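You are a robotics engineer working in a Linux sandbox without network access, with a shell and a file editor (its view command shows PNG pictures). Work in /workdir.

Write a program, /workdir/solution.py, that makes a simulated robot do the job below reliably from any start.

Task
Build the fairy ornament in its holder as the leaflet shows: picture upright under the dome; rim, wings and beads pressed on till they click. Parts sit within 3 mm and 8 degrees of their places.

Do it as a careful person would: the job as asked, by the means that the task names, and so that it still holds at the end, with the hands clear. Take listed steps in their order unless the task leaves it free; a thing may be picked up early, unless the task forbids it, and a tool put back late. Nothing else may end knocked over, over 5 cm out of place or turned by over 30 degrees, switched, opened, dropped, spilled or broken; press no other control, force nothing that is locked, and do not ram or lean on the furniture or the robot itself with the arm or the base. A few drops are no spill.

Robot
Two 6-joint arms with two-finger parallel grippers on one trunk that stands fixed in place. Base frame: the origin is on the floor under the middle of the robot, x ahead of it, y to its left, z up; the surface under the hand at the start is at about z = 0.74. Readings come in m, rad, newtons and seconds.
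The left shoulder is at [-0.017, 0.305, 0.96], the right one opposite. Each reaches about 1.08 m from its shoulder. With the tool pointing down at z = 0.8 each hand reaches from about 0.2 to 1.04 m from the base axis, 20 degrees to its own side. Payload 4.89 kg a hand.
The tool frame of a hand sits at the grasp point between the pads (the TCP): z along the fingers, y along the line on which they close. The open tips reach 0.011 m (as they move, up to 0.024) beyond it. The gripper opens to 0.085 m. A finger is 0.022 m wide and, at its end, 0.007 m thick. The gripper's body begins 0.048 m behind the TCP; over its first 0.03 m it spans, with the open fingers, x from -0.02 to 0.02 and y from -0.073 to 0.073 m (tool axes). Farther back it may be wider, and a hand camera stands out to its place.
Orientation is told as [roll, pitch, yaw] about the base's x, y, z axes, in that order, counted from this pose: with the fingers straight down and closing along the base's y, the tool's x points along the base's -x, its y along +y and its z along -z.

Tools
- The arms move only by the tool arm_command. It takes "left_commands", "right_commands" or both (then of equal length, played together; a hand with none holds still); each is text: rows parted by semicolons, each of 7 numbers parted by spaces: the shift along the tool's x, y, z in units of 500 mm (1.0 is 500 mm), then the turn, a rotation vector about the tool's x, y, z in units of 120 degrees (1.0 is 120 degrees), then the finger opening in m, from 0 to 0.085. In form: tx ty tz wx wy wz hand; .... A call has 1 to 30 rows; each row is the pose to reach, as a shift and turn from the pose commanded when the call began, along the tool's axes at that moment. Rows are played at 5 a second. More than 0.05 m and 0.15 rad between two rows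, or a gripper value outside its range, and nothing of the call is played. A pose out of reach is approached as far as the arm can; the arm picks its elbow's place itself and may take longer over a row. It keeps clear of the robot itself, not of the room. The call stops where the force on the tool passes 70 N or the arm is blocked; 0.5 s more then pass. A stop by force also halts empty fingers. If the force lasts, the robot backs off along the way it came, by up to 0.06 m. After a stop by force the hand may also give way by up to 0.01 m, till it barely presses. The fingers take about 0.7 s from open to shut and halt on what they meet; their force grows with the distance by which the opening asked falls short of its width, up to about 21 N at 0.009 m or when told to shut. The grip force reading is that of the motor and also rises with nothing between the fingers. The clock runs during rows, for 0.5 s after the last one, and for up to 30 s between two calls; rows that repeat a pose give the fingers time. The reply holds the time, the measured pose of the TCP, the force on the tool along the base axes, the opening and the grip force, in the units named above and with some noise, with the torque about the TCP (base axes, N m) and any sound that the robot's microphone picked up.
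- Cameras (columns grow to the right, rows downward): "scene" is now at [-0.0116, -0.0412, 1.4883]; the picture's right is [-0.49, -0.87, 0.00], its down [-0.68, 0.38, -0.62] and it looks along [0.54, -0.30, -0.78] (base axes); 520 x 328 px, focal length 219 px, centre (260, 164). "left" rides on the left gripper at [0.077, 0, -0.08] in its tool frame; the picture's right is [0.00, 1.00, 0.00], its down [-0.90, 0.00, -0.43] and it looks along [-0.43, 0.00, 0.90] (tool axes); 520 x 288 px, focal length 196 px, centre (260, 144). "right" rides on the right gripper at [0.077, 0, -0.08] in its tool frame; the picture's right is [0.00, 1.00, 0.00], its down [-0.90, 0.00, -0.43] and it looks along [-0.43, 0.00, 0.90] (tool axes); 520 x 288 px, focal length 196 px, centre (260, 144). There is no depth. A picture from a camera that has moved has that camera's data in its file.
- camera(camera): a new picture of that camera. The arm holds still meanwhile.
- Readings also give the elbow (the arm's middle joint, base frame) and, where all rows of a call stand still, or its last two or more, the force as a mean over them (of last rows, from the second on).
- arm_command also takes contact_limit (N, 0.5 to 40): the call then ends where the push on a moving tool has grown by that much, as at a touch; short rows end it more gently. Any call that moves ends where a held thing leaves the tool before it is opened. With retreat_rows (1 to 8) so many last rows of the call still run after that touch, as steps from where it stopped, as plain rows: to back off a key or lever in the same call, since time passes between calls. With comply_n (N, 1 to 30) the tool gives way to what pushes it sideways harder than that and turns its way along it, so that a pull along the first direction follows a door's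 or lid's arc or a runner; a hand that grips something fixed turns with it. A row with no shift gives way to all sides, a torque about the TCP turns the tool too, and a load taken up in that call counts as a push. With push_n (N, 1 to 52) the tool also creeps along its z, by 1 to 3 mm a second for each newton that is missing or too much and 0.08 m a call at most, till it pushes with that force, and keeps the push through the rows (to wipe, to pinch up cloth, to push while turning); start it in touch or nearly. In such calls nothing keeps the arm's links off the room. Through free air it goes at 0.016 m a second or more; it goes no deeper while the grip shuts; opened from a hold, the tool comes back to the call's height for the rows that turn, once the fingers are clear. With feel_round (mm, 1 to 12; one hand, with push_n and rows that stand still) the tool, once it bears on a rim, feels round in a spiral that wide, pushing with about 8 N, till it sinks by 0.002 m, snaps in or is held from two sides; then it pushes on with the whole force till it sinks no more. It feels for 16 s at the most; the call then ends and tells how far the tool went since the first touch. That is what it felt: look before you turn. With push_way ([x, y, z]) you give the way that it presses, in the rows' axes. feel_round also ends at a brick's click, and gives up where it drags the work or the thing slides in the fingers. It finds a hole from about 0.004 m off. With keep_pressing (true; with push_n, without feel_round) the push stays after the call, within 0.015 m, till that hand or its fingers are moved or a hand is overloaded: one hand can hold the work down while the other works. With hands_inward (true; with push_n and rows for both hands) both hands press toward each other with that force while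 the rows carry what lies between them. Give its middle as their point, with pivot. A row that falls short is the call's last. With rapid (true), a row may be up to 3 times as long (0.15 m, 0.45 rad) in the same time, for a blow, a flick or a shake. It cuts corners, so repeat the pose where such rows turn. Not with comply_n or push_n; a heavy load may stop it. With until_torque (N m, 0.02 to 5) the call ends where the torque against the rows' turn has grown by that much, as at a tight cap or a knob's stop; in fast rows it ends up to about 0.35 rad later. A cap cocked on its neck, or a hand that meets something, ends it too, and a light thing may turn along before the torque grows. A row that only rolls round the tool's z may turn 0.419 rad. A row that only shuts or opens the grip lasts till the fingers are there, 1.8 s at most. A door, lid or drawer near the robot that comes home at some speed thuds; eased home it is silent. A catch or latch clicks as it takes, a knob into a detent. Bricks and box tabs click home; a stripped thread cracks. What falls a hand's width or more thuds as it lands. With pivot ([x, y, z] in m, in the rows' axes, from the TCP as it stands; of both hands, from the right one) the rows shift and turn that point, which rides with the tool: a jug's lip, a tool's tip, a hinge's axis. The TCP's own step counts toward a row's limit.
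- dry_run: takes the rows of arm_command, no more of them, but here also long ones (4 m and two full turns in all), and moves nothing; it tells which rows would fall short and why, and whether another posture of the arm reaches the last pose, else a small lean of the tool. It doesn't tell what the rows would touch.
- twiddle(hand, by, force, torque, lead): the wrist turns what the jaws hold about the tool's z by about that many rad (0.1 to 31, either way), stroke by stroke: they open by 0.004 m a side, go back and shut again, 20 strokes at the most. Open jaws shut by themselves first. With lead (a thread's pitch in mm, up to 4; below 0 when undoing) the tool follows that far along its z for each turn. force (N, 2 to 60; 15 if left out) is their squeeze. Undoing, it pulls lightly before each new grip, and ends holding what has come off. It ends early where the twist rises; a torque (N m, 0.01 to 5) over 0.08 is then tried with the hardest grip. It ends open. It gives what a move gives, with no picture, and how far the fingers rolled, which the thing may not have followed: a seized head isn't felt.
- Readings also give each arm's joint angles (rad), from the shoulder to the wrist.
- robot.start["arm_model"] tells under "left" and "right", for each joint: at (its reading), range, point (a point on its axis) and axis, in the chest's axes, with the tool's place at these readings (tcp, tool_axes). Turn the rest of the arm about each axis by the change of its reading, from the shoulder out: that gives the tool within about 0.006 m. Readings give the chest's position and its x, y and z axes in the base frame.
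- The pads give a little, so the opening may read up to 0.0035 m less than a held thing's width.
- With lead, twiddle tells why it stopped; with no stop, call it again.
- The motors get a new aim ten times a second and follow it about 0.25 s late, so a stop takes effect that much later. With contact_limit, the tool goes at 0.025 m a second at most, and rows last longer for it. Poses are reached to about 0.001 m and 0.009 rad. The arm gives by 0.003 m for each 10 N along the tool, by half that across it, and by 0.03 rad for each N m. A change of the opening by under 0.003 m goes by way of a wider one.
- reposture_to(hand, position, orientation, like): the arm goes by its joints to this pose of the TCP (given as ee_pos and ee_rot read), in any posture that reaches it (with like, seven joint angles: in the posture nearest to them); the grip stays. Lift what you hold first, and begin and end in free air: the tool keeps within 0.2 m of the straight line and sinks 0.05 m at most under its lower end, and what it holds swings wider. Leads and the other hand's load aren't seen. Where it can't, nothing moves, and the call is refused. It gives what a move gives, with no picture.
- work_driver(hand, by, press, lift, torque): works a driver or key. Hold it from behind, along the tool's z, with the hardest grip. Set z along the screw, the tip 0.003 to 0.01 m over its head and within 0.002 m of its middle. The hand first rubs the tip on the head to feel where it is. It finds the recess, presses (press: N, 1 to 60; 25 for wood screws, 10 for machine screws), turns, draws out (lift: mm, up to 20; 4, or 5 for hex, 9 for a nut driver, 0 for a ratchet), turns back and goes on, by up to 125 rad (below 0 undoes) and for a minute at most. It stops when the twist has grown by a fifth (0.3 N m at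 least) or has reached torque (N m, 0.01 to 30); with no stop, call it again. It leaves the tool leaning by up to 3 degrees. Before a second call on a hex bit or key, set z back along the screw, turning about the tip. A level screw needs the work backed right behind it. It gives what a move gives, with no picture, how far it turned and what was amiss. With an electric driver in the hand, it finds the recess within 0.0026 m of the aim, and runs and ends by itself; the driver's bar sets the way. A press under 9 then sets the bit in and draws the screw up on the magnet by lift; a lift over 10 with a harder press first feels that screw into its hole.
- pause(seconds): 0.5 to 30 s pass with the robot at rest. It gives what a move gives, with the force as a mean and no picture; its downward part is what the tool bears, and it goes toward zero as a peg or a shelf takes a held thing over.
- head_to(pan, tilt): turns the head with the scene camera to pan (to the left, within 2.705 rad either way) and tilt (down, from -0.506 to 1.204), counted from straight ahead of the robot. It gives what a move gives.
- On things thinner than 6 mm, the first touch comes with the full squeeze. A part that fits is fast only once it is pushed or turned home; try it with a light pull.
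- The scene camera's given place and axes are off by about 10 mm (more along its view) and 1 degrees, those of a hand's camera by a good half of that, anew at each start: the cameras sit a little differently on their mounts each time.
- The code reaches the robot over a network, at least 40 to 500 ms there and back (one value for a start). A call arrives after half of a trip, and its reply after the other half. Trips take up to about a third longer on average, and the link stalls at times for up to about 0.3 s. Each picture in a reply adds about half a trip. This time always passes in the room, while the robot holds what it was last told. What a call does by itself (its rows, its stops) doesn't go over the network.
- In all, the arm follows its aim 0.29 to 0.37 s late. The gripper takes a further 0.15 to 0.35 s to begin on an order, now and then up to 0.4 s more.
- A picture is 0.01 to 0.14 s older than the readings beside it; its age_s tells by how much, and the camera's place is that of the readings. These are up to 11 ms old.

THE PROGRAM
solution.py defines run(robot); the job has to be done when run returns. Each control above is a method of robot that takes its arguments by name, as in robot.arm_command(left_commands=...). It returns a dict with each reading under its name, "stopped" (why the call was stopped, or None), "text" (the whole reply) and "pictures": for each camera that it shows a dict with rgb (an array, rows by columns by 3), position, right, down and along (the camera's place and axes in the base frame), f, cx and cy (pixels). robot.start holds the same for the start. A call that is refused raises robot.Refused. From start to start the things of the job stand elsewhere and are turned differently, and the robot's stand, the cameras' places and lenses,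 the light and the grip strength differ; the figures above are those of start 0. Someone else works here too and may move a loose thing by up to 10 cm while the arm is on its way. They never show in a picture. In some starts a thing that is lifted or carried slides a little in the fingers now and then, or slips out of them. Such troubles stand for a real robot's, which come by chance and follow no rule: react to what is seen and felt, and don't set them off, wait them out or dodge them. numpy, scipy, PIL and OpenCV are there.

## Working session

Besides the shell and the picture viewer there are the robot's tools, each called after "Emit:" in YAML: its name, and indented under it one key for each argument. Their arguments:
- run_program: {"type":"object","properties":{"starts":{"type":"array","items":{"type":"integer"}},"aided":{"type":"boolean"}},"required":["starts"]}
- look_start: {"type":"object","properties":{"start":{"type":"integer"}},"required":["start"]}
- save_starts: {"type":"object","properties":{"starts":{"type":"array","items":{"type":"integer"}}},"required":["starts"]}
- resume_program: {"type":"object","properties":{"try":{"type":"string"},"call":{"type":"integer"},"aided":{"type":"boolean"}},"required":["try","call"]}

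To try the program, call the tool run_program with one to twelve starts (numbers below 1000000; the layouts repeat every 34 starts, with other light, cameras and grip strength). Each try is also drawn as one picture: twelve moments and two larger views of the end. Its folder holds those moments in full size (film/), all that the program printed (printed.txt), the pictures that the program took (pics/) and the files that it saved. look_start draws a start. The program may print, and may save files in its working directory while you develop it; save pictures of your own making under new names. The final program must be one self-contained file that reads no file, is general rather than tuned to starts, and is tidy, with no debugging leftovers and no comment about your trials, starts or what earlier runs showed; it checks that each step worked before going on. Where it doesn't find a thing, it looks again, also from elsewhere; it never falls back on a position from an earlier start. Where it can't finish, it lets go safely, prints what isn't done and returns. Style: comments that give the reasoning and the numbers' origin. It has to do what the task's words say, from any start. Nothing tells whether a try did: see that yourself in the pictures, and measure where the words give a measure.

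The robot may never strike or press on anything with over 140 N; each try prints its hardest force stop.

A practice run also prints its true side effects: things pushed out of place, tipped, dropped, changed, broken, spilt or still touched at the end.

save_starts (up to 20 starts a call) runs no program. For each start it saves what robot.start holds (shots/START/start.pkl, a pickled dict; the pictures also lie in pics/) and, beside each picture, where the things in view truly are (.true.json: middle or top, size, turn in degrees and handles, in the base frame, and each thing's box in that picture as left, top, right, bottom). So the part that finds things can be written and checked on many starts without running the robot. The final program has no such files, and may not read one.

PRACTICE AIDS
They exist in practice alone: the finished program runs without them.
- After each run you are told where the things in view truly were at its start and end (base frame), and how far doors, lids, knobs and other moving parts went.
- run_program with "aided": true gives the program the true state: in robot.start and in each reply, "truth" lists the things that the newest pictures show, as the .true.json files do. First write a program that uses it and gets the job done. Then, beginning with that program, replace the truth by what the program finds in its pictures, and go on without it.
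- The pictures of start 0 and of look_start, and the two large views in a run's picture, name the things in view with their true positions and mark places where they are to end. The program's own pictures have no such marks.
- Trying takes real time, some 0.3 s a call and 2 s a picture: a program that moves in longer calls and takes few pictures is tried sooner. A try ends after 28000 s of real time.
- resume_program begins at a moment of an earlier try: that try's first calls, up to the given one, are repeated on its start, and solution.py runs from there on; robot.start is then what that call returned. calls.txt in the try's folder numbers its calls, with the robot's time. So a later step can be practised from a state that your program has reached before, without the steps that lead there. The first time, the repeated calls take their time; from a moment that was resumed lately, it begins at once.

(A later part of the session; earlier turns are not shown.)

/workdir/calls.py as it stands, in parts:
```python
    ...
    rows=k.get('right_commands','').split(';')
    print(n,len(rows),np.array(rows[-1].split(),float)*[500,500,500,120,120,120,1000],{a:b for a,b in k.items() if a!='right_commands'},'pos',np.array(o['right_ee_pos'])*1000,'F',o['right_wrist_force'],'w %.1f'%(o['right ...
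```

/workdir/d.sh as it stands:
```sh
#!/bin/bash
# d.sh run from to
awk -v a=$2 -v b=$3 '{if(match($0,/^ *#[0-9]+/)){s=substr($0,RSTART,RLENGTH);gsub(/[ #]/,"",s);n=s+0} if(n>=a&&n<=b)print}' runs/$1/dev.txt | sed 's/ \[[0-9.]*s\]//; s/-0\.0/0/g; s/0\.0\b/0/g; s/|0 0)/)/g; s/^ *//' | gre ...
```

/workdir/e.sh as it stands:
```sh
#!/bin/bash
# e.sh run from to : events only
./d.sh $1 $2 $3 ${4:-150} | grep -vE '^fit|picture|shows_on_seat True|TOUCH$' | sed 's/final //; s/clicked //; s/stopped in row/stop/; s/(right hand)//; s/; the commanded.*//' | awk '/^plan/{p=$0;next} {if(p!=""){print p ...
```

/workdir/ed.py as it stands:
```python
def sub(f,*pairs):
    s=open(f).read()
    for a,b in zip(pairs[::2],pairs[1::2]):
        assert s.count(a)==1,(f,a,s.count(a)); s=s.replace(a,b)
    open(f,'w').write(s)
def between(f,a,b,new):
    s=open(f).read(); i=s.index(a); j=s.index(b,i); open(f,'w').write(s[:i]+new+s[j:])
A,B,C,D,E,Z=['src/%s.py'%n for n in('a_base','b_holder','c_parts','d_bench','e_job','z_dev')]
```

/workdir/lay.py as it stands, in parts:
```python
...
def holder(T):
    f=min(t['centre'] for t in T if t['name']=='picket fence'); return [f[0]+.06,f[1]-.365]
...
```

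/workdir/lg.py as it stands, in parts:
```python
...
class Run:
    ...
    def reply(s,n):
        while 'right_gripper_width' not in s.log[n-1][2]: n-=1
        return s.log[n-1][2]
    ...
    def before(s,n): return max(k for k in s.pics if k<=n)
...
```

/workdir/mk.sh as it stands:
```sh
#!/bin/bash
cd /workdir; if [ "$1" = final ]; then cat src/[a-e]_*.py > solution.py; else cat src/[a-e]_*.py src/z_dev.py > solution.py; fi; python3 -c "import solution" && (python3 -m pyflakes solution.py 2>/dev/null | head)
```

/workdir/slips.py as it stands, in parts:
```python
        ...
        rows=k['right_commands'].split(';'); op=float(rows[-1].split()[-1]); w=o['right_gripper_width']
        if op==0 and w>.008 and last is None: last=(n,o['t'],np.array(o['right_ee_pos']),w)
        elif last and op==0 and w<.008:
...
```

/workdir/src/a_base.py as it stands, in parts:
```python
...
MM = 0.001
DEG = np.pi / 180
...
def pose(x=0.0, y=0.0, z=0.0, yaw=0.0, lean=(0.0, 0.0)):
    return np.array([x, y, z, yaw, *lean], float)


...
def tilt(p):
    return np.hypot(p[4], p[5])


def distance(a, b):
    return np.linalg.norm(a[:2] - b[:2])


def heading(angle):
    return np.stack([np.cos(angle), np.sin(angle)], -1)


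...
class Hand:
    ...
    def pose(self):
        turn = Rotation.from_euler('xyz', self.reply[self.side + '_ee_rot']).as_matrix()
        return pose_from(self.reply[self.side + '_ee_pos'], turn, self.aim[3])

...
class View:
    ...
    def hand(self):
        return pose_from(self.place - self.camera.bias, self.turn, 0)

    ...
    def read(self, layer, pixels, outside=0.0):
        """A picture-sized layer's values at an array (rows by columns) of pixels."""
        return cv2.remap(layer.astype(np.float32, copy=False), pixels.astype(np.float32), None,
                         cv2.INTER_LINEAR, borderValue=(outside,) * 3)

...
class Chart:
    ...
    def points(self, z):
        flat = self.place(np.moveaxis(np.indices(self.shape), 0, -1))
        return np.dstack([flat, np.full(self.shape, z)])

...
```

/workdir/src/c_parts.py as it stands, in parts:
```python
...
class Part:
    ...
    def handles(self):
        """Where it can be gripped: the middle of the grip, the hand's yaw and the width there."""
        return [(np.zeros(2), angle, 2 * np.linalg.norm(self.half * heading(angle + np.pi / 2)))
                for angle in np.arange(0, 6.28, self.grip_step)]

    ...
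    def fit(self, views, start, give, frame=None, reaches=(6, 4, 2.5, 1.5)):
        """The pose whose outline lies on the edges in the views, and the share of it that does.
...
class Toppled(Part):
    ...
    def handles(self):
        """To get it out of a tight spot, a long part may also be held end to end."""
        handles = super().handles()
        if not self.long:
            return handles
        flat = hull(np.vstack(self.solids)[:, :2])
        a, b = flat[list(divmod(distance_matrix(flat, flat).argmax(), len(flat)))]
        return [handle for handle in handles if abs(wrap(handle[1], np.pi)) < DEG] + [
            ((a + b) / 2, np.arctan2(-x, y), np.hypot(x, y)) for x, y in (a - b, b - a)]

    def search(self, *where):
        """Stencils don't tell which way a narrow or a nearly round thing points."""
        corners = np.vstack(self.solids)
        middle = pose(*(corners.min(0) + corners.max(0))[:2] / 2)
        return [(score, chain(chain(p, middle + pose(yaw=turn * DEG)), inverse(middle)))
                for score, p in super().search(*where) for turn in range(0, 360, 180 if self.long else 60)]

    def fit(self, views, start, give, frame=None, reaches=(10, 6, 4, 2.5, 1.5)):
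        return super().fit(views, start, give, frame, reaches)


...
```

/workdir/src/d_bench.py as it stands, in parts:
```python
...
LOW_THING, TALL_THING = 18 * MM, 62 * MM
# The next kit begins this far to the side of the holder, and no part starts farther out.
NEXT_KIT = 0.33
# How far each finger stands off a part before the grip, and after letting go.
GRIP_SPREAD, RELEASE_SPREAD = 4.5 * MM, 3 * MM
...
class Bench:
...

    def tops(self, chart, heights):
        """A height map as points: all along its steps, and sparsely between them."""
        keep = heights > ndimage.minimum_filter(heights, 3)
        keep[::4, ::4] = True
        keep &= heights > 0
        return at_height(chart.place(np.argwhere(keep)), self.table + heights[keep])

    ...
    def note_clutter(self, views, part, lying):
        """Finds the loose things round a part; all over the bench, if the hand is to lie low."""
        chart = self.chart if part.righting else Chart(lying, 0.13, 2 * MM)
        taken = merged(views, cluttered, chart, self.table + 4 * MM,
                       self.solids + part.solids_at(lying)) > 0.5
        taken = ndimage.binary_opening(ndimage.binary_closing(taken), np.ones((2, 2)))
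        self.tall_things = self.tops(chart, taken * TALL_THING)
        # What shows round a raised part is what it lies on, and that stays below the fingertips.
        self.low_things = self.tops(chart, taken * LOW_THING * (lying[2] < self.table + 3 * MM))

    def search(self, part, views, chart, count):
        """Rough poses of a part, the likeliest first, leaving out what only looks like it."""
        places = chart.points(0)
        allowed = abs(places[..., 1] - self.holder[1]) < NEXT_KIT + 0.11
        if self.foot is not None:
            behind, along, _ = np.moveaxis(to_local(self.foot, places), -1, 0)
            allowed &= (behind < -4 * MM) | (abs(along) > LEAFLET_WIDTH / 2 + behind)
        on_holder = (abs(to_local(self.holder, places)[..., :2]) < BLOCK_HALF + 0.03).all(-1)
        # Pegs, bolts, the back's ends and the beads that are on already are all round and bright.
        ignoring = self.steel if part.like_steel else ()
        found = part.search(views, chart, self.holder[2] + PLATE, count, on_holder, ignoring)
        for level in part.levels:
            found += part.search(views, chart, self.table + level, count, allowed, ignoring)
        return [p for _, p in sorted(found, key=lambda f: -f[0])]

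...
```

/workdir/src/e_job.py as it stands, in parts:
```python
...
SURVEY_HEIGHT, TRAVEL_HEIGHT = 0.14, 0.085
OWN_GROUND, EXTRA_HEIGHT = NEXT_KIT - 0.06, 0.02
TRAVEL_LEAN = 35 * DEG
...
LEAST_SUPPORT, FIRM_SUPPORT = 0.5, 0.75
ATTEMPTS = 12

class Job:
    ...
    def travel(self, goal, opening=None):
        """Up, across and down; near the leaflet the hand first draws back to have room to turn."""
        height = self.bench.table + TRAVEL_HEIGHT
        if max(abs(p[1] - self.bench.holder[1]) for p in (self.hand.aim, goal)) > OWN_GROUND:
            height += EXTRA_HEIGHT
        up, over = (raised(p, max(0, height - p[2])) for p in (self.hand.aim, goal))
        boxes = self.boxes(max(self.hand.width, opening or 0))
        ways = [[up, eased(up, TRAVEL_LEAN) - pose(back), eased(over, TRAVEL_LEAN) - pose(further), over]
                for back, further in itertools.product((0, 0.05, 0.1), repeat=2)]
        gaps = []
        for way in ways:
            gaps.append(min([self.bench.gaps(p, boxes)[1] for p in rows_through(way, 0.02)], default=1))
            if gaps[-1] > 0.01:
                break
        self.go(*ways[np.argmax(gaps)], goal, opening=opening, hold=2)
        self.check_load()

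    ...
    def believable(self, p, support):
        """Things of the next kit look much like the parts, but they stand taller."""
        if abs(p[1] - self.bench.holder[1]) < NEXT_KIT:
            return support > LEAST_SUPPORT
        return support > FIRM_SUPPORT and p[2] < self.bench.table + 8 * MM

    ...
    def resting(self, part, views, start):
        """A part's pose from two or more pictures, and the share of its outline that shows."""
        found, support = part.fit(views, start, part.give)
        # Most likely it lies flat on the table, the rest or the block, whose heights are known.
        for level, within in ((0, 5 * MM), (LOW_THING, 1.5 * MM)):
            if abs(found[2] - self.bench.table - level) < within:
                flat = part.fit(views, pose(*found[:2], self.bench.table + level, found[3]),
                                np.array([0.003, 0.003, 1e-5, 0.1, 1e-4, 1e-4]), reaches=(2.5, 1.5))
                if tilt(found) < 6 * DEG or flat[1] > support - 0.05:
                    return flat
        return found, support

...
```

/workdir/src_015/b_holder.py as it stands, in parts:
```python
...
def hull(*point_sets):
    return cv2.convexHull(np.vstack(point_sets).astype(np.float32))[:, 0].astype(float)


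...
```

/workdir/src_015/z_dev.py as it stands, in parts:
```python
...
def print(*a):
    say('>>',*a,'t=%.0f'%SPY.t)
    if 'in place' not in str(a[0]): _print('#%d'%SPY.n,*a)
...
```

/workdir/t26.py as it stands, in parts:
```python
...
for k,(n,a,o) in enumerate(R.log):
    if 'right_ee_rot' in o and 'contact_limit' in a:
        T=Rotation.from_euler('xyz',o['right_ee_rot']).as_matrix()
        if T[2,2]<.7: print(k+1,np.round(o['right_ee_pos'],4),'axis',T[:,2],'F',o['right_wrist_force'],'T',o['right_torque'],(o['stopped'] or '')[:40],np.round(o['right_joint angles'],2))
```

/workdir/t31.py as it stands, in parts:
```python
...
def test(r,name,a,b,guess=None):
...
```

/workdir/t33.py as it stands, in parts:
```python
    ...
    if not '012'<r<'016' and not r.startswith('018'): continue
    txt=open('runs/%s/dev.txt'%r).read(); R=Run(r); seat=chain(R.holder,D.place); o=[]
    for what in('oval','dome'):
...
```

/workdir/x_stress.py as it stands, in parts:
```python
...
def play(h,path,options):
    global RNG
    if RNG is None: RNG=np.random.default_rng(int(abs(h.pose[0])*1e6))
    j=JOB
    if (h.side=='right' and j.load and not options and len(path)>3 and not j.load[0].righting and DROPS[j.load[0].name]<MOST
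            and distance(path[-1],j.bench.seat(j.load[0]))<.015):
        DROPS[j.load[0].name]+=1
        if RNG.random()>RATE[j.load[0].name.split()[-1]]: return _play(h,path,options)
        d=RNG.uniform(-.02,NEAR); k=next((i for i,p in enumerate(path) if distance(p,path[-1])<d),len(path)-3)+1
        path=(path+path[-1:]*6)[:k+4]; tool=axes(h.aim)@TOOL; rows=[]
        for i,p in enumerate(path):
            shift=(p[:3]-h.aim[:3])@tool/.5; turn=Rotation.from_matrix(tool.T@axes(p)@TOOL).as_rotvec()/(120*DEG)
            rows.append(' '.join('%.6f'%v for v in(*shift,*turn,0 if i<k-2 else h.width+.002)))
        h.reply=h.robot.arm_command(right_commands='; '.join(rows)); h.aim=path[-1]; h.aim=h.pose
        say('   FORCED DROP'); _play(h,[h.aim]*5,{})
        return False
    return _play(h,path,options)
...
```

```bash
cd /workdir && cat > f.sh <<'EOF'
#!/bin/bash
./e.sh $1 $2 $3 200 | grep -vE '^(pick held|measure_h|note_p|#|FORCED)' | sed -E 's/(upper |lower )?(tail|top) //; s/ put .*//; s/ out of the fingers//; s/ off \[.*//; s/plan pick/  pick/; s/^lower/  lower/; s/true //; s/\.[0-9]\b//g; s/ t=[0-9]+//' | awk '/^(find|UNSEEN)/{printf "\n%s",$0;next}{printf " %s",$0}' | sed 's/  */ /g' | cut -c1-${4:-190}; echo
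EOF
chmod +x f.sh; ./f.sh 020_start44 410 532; ./f.sh 020_start13 49 120;  ./f.sh 020_start13 296 661
```

```text
UNSEEN #415 [([-133, -82, -11], 90), ([47, 0, 10], 0), ([0, -149, -11], 90)]
find bead T90 (579 -449 739|221) tilt 90 z 747 off 1 pick (579 -449 765|-17) w15 False >> the fingers didn't close on the bead
find bead T90 (579 -445 739|226) tilt 90 z 747 off 0 pick (580 -445 765|-13) w15 False >> the fingers didn't close on the bead
find bead T90 (580 -440 739|231) tilt 90 z 747 off 1 pick (580 -440 765|-8) w15 False >> the fingers didn't close on the bead
find bead T90 (581 -437 739|231) tilt 90 z 747 off 0 pick (581 -437 765|-7) w15 False lower high -0 True w 16
find bead T90 (604 -550 739|291) tilt 90 z 747 off 0 pick (601 -543 766|-66|-36 -15) w15 False lower high -1 True w 14
find bead T0 (700 -634 739|-3) tilt 0 z 747 off 0 pick (700 -634 767|1) w15 True >> the bead slipped >> SKIP giving up on the bead >> the bead is in place


find oval T0 (561 -319 764|0|-2 -1) tilt 0 z 764 off 2 pick (557 -319 788|3|-0 -8) w42 True >> the fingers didn't close on the oval
find oval T0 (561 -320 764|2|-4 -4) tilt 0 z 764 off 2 pick (557 -317 788|5|-7 0) w42 False >> the fingers didn't close on the oval
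find oval T0 (560 -318 763|4|0 -4) tilt 0 z 764 off 0 pick (557 -317 786|3|-4 -7) w42 True >> the fingers didn't close on the oval
find oval T0 (561 -320 764|0|-3 -1) tilt 0 z 764 off 2 pick (555 -318 789|8|-3 -32) w42 False >> the fingers didn't close on the oval
find oval T0 (561 -320 763|4|-3 -4) tilt 0 z 764 off 1 pick (557 -318 787|6|-5 1) w42 False >> the fingers didn't close on the oval
find oval T0 (560 -319 764|-5|1 -8) tilt 0 z 764 off 1 pick (557 -320 786|-5|2 -8) w42 True


find bead T90 (614 -383 739|184) tilt 168 z 747 off 1 >> the hand has no room at the bead
find bead T0 (610 -383 745|4) tilt 168 z 747 off 1 >> the hand has no room at the bead
find bead T0 (609 -384 739|-18) tilt 168 z 747 off 1 >> the hand has no room at the bead
find bead T0 (610 -383 744|-10) tilt 168 z 747 off 1 >> the hand has no room at the bead
find bead T0 (610 -384 739|-9) tilt 168 z 747 off 1 >> the hand has no room at the bead
find bead T0 (609 -384 739|-4) tilt 168 z 747 off 2 >> the hand has no room at the bead
find bead T0 (735 -328 739|1) tilt 0 z 747 off 0 pick (735 -328 767|1) w15 True >> the bead slipped >> SKIP giving up on the bead >> the bead is in place
find bead T0 (656 -322 739|-5) tilt 0 z 747 off 1 pick (661 -323 767|-5) w15 True >> the bead slipped
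find bead T90 (635 -286 757|108) tilt 90 z 765 off 1 pick (638 -293 784|109|37 13) w15 False lower high -2 True w 14
find bead T0 (579 -651 739|-11) tilt 0 z 747 off 0 pick (579 -651 767|0) w15 True >> the bead slipped
find bead T100 (464 -406 739|209) tilt 141 z 748 off 1 pick (464 -406 765|26) w15 False lower high -0 True w 15
find bead T100 (547 -604 739|421) tilt 141 z 748 off 1 pick (544 -611 766|66|36 -16) w15 False lower high -2 True w 15
find bead T100 (625 -665 739|309) tilt 112 z 748 off 0 pick (621 -658 766|-56|-33 -22) w15 False lower high 23 True w 14 >> the bead didn't come down on the bare table lower high -0 True w 1
find bead T100 (521 -26 739|363) tilt 112 z 748 off 1 pick (513 -26 766|3|2 -39) w15 False lower high -2 True w 15
find bead T90 (594 -655 739|524) tilt 90 z 747 off 1 pick (594 -655 765|-47) w15 False >> the fingers didn't close on the bead >> SKIP giving up on the bead >> the bead is in place
find bead T0 (447 -273 739|1) tilt 0 z 747 off 1 pick (447 -273 767|-2) w15 True >> the bead slipped
find bead T90 (464 -284 739|117) tilt 90 z 747 off 0 pick (466 -284 767|-0|0 20) w15 False >> the fingers didn't close on the bead
find bead T90 (463 -288 739|116) tilt 90 z 747 off 0 pick (465 -288 767|-3|1 20) w15 False lower high 12 True w 16 >> the bead didn't come down on the bare table lower high 0 True w 16
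find bead T90 (597 -653 739|161) tilt 90 z 747 off 1 pick (597 -653 765|-17) w15 False lower high 0 True w 14
find bead T90 (521 -28 739|312) tilt 90 z 747 off 0 pick (516 -22 766|-48|-29 -26) w15 False lower high 6 True w 14 >> the bead didn't come down on the bare table lower high 13 True w 14 >> 
find bead T90 (569 -650 739|116) tilt 90 z 747 off 1 pick (569 -650 765|-3) w15 False >> the fingers didn't close on the bead
find bead T90 (567 -655 739|111) tilt 90 z 747 off 0 pick (567 -655 765|-8) w15 False lower high -0 True w 16
find bead T90 (519 -25 739|343) tilt 90 z 747 off 1 pick (512 -23 766|-16|-11 -38) w15 False lower high 11 True w 14 >> the bead didn't come down on the bare table lower high -0 True w 14 >>
```

```bash
cd /workdir && cat > t35.py <<'EOF'
from lg import *
import re
for r in sys.argv[1:]:
    R=Run(r); txt=open('runs/%s/dev.txt'%r).read().split('\n'); n=0
    for i,l in enumerate(txt):
        m=re.match(r'\s*#(\d+)',l)
        if m: n=int(m.group(1))
        if "didn't close" in l and 'bead' in l:
            k=next(k for k in range(n,len(R.log)) if R.log[k][0]=='arm_command' and R.log[k][1]['right_commands'].endswith(' 0.000000'))
            print(r,'close #%d w %.1f'%(k+1,R.log[k][2]['right_gripper_width']*1000))
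        if "bare table" in l:
            o=R.log[n-1][2]; T=[(t['name'],t['centre']) for t in R.log[R.before(n)-1][2].get('truth',[]) if distance(np.array(t['centre']),np.array(o['right_ee_pos']))<.2]
            print(r,'bare #%d'%n,np.array(o['right_ee_pos'])*1000,np.array(o['right_ee_rot'])/DEG,o['right_wrist_force'],o['right_torque'],[re.sub(r'.*put','put',x)[:44] for x in txt[:i] if ' plan ' in x][-1],T[:3])
EOF
python3 t35.py 020_start44 020_start13 020_start11 | cut -c1-250; ./f.sh 020_start11 384 827 110 | grep -c find;  ./f.sh 020_start11 384 827 100 | grep -A1 -E 'T(90|100)' | grep -oE 'T[0-9]+|tilt [0-9]+|\|-?[0-9]+ -?[0-9]+\)' | tr '\n' ' '
```

```text
020_start44 close #446 w 16.7
020_start44 close #458 w 16.7
020_start44 close #470 w 17.3
020_start13 bare #460 [542.3 -11.2 787.4] [ 0.69 60.22 40.39] [0.4, 0.0, -0.1] [-0.02, 0.02, 0.03] put (543.1 -10.3 763.6|40.0|-38.6 46.0) [1.2 []
020_start13 close #504 w 16.9
020_start13 close #530 w 17.0
020_start13 bare #545 [ 573.6 -647.9  779.8] [ -0.11  20.11 -93.79] [-0.2, 0.7, 0.2] [-0.03, -0.01, 0.03] put (573.7 -647.6 767.6|-93.8|20.0 -1.3) [3. []
020_start13 bare #592 [ 594.8 -663.   772.7] [  0.4   49.9  -39.42] [1.0, 0.4, 1.7] [0.01, 0.01, -0.02] put (594.3 -663.5 766.0|-40.0|32.1 38.3) [1. [('pearl bead', [0.572, -0.648, 0.747])]
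020_start13 bare #596 [ 566.2 -647.1  779.5] [ -0.29 -40.16   0.11] [0.4, 0.6, 1.5] [0.03, -0.02, -0.02] put (594.3 -663.5 766.0|-40.0|32.1 38.3) [1. [('pearl bead', [0.572, -0.648, 0.747])]
020_start13 close #609 w 16.8
020_start13 bare #649 [ 596.2 -663.1  777.7] [  1.89  50.31 -38.62] [-0.1, 0.9, 5.6] [0.1, 0.0, -0.01] put (594.3 -663.5 766.0|-40.0|32.1 38.3) [1. []
17
T90 tilt 90 T90 tilt 90 |3 -39) T0 tilt 0 T90 tilt 90 T90 tilt 90 |-38 -10) T0 tilt 0 T90 tilt 90 T90 tilt 90 |37 -13) T0 tilt 0 
```

```bash
cd /workdir && python3 - <<'EOF'
from ed import *
between(C,'''        """To get it out of a tight spot''',"    def search(self, *where):",'''        """To get it out of a tight spot, it may also be held end to end, or slantwise if short."""
        flat = hull(np.vstack(self.solids)[:, :2])
        if not self.long:
            return [(middle, angle, np.ptp(flat @ heading(angle + np.pi / 2)))
                    for middle, angle, _ in super().handles()]
        a, b = flat[list(divmod(distance_matrix(flat, flat).argmax(), len(flat)))]
        return ([(np.zeros(2), angle, 2 * self.half[1]) for angle in (0, np.pi)]
                + [((a + b) / 2, np.arctan2(-x, y), np.hypot(x, y)) for x, y in (a - b, b - a)])

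''')
sub(D,"""        self.low_things = self.tops(chart, taken * LOW_THING * (lying[2] < self.table + 3 * MM))
""","""        low = LOW_THING * (lying[2] < self.table + 3 * MM)
        next_kit = abs(chart.points(0)[..., 1] - self.holder[1]) > NEXT_KIT + 0.02
        self.low_things = self.tops(chart, taken * np.where(next_kit, TALL_THING, low))
""")
EOF
grep -n "low_things\|tall_things" src/d_bench.py; ./d.sh 020_start13 50 54 120 | tail -8
```

```text
77:        self.leaflet = self.low_things = self.tall_things = np.zeros((0, 3))
126:        self.tall_things = self.tops(chart, taken * TALL_THING)
130:        self.low_things = self.tops(chart, taken * np.where(next_kit, TALL_THING, low))
189:            risk += 4 * shortage(clearance(p, boxes, self.low_things), 4 * MM)
190:            risk += shortage(clearance(p, boxes, self.tall_things), 6 * MM)
fit oval T112 n1 (564.9 -320.5 760.8|10) -> (567.0 -320.6 761.0|15.6|-10.7 15.5) q0.53
#53 picture
fit oval n2 (560.7 -319.5 764.6|2.0|8.7 -10.6) -> (561.3 -319.1 764.8|0.2|-2.4 -1.0) q0.54
fit oval n2 (560.9 -319.6 764.0|2.8|8.0 -12.6) -> (561.3 -319.2 764.7|0.8|-2.6 -1.6) q0.54
fit oval n2 (561.4 -320.1 762.2|3.3|-2.5 -14.9) -> (561.3 -319.3 764.7|0.3|-3.7 -1.6) q0.52
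fit oval n1 (561.3 -319.1 764.8|0.2|-2.4 -1.0) -> (561.3 -318.9 764.8|0.3|-2.4 -1.0) q0.69
find oval T0 (561.3 -319.1 764.8|0.2|-2.4 -1.0) true tilt 0 z 764 off 2
plan pick (560.9 -318.1 788.4|0.2|-2.4 -1.0) w42 final True put (559.8 -320.2 784.3|0)
```

```bash
cd /workdir && python3 - <<'EOF'
from ed import *
sub(D,"""# The next kit begins this far to the side of the holder, and no part starts farther out.
NEXT_KIT = 0.33
""","""# The next kit begins this far to the left of the holder.
NEXT_KIT = 0.33
""",
"""        next_kit = abs(chart.points(0)[..., 1] - self.holder[1]) > NEXT_KIT + 0.02
""","""        next_kit = self.into_next_kit(chart.points(0)) > 0.02
""",
"""        allowed = abs(places[..., 1] - self.holder[1]) < NEXT_KIT + 0.11
""","""        allowed = self.into_next_kit(places) < 0.11     # someone may have moved it by 10 cm
""",
"""    def tops(self, chart, heights):""",'''    def into_next_kit(self, places):
        return places[..., 1] - self.holder[1] - NEXT_KIT

    def tops(self, chart, heights):''')
sub(E,"OWN_GROUND, EXTRA_HEIGHT = NEXT_KIT - 0.06, 0.02","WING_LENGTH, EXTRA_HEIGHT = 0.06, 0.02",
"if max(abs(p[1] - self.bench.holder[1]) for p in (self.hand.aim, goal)) > OWN_GROUND:","if max(self.bench.into_next_kit(p) for p in (self.hand.aim, goal)) > -WING_LENGTH:",
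"if abs(p[1] - self.bench.holder[1]) < NEXT_KIT:","if self.bench.into_next_kit(p) < 0:","ATTEMPTS = 12","ATTEMPTS = 16")
between(E,"        # Most likely it lies flat on the table","                if tilt(found) < 6",'''        # Most likely it lies flat at a known height: on the table, the rest, the block or its seat.
        table, seat = self.bench.table, self.bench.seat(part)
        for z, within in ((table, 5 * MM), (seat[2], 5 * MM * (distance(found, seat) < 4 * MM)),
                          (table + LOW_THING, 1.5 * MM)):
            if abs(found[2] - z) < within:
                flat = part.fit(views, pose(*found[:2], z, found[3]),
                                np.array([0.003, 0.003, 1e-5, 0.1, 1e-4, 1e-4]), reaches=(2.5, 1.5))
''')
EOF
./mk.sh; cp -r src src_020; python3 - <<'EOF'
from t31 import *
test('020_start13','oval',51,53); test('018_start40','dome',280,280)
EOF
```

```text
020_start13 oval 51 ([0.56, -0.32, 0.764], 0) T0 (560.0 -320.0 760.8|1|-0 0) 0.55 vs T112 (567.0 -319.6 762.6|22|-21 18) 0.34 3s
018_start40 dome 280 ([0.66, -0.32, 0.773], 0) T112 (663.4 -321.2 766.6|11|-14 13) 0.91 vs T0 (659.9 -320.7 766.6|1|0 -0) 0.57 3s
```

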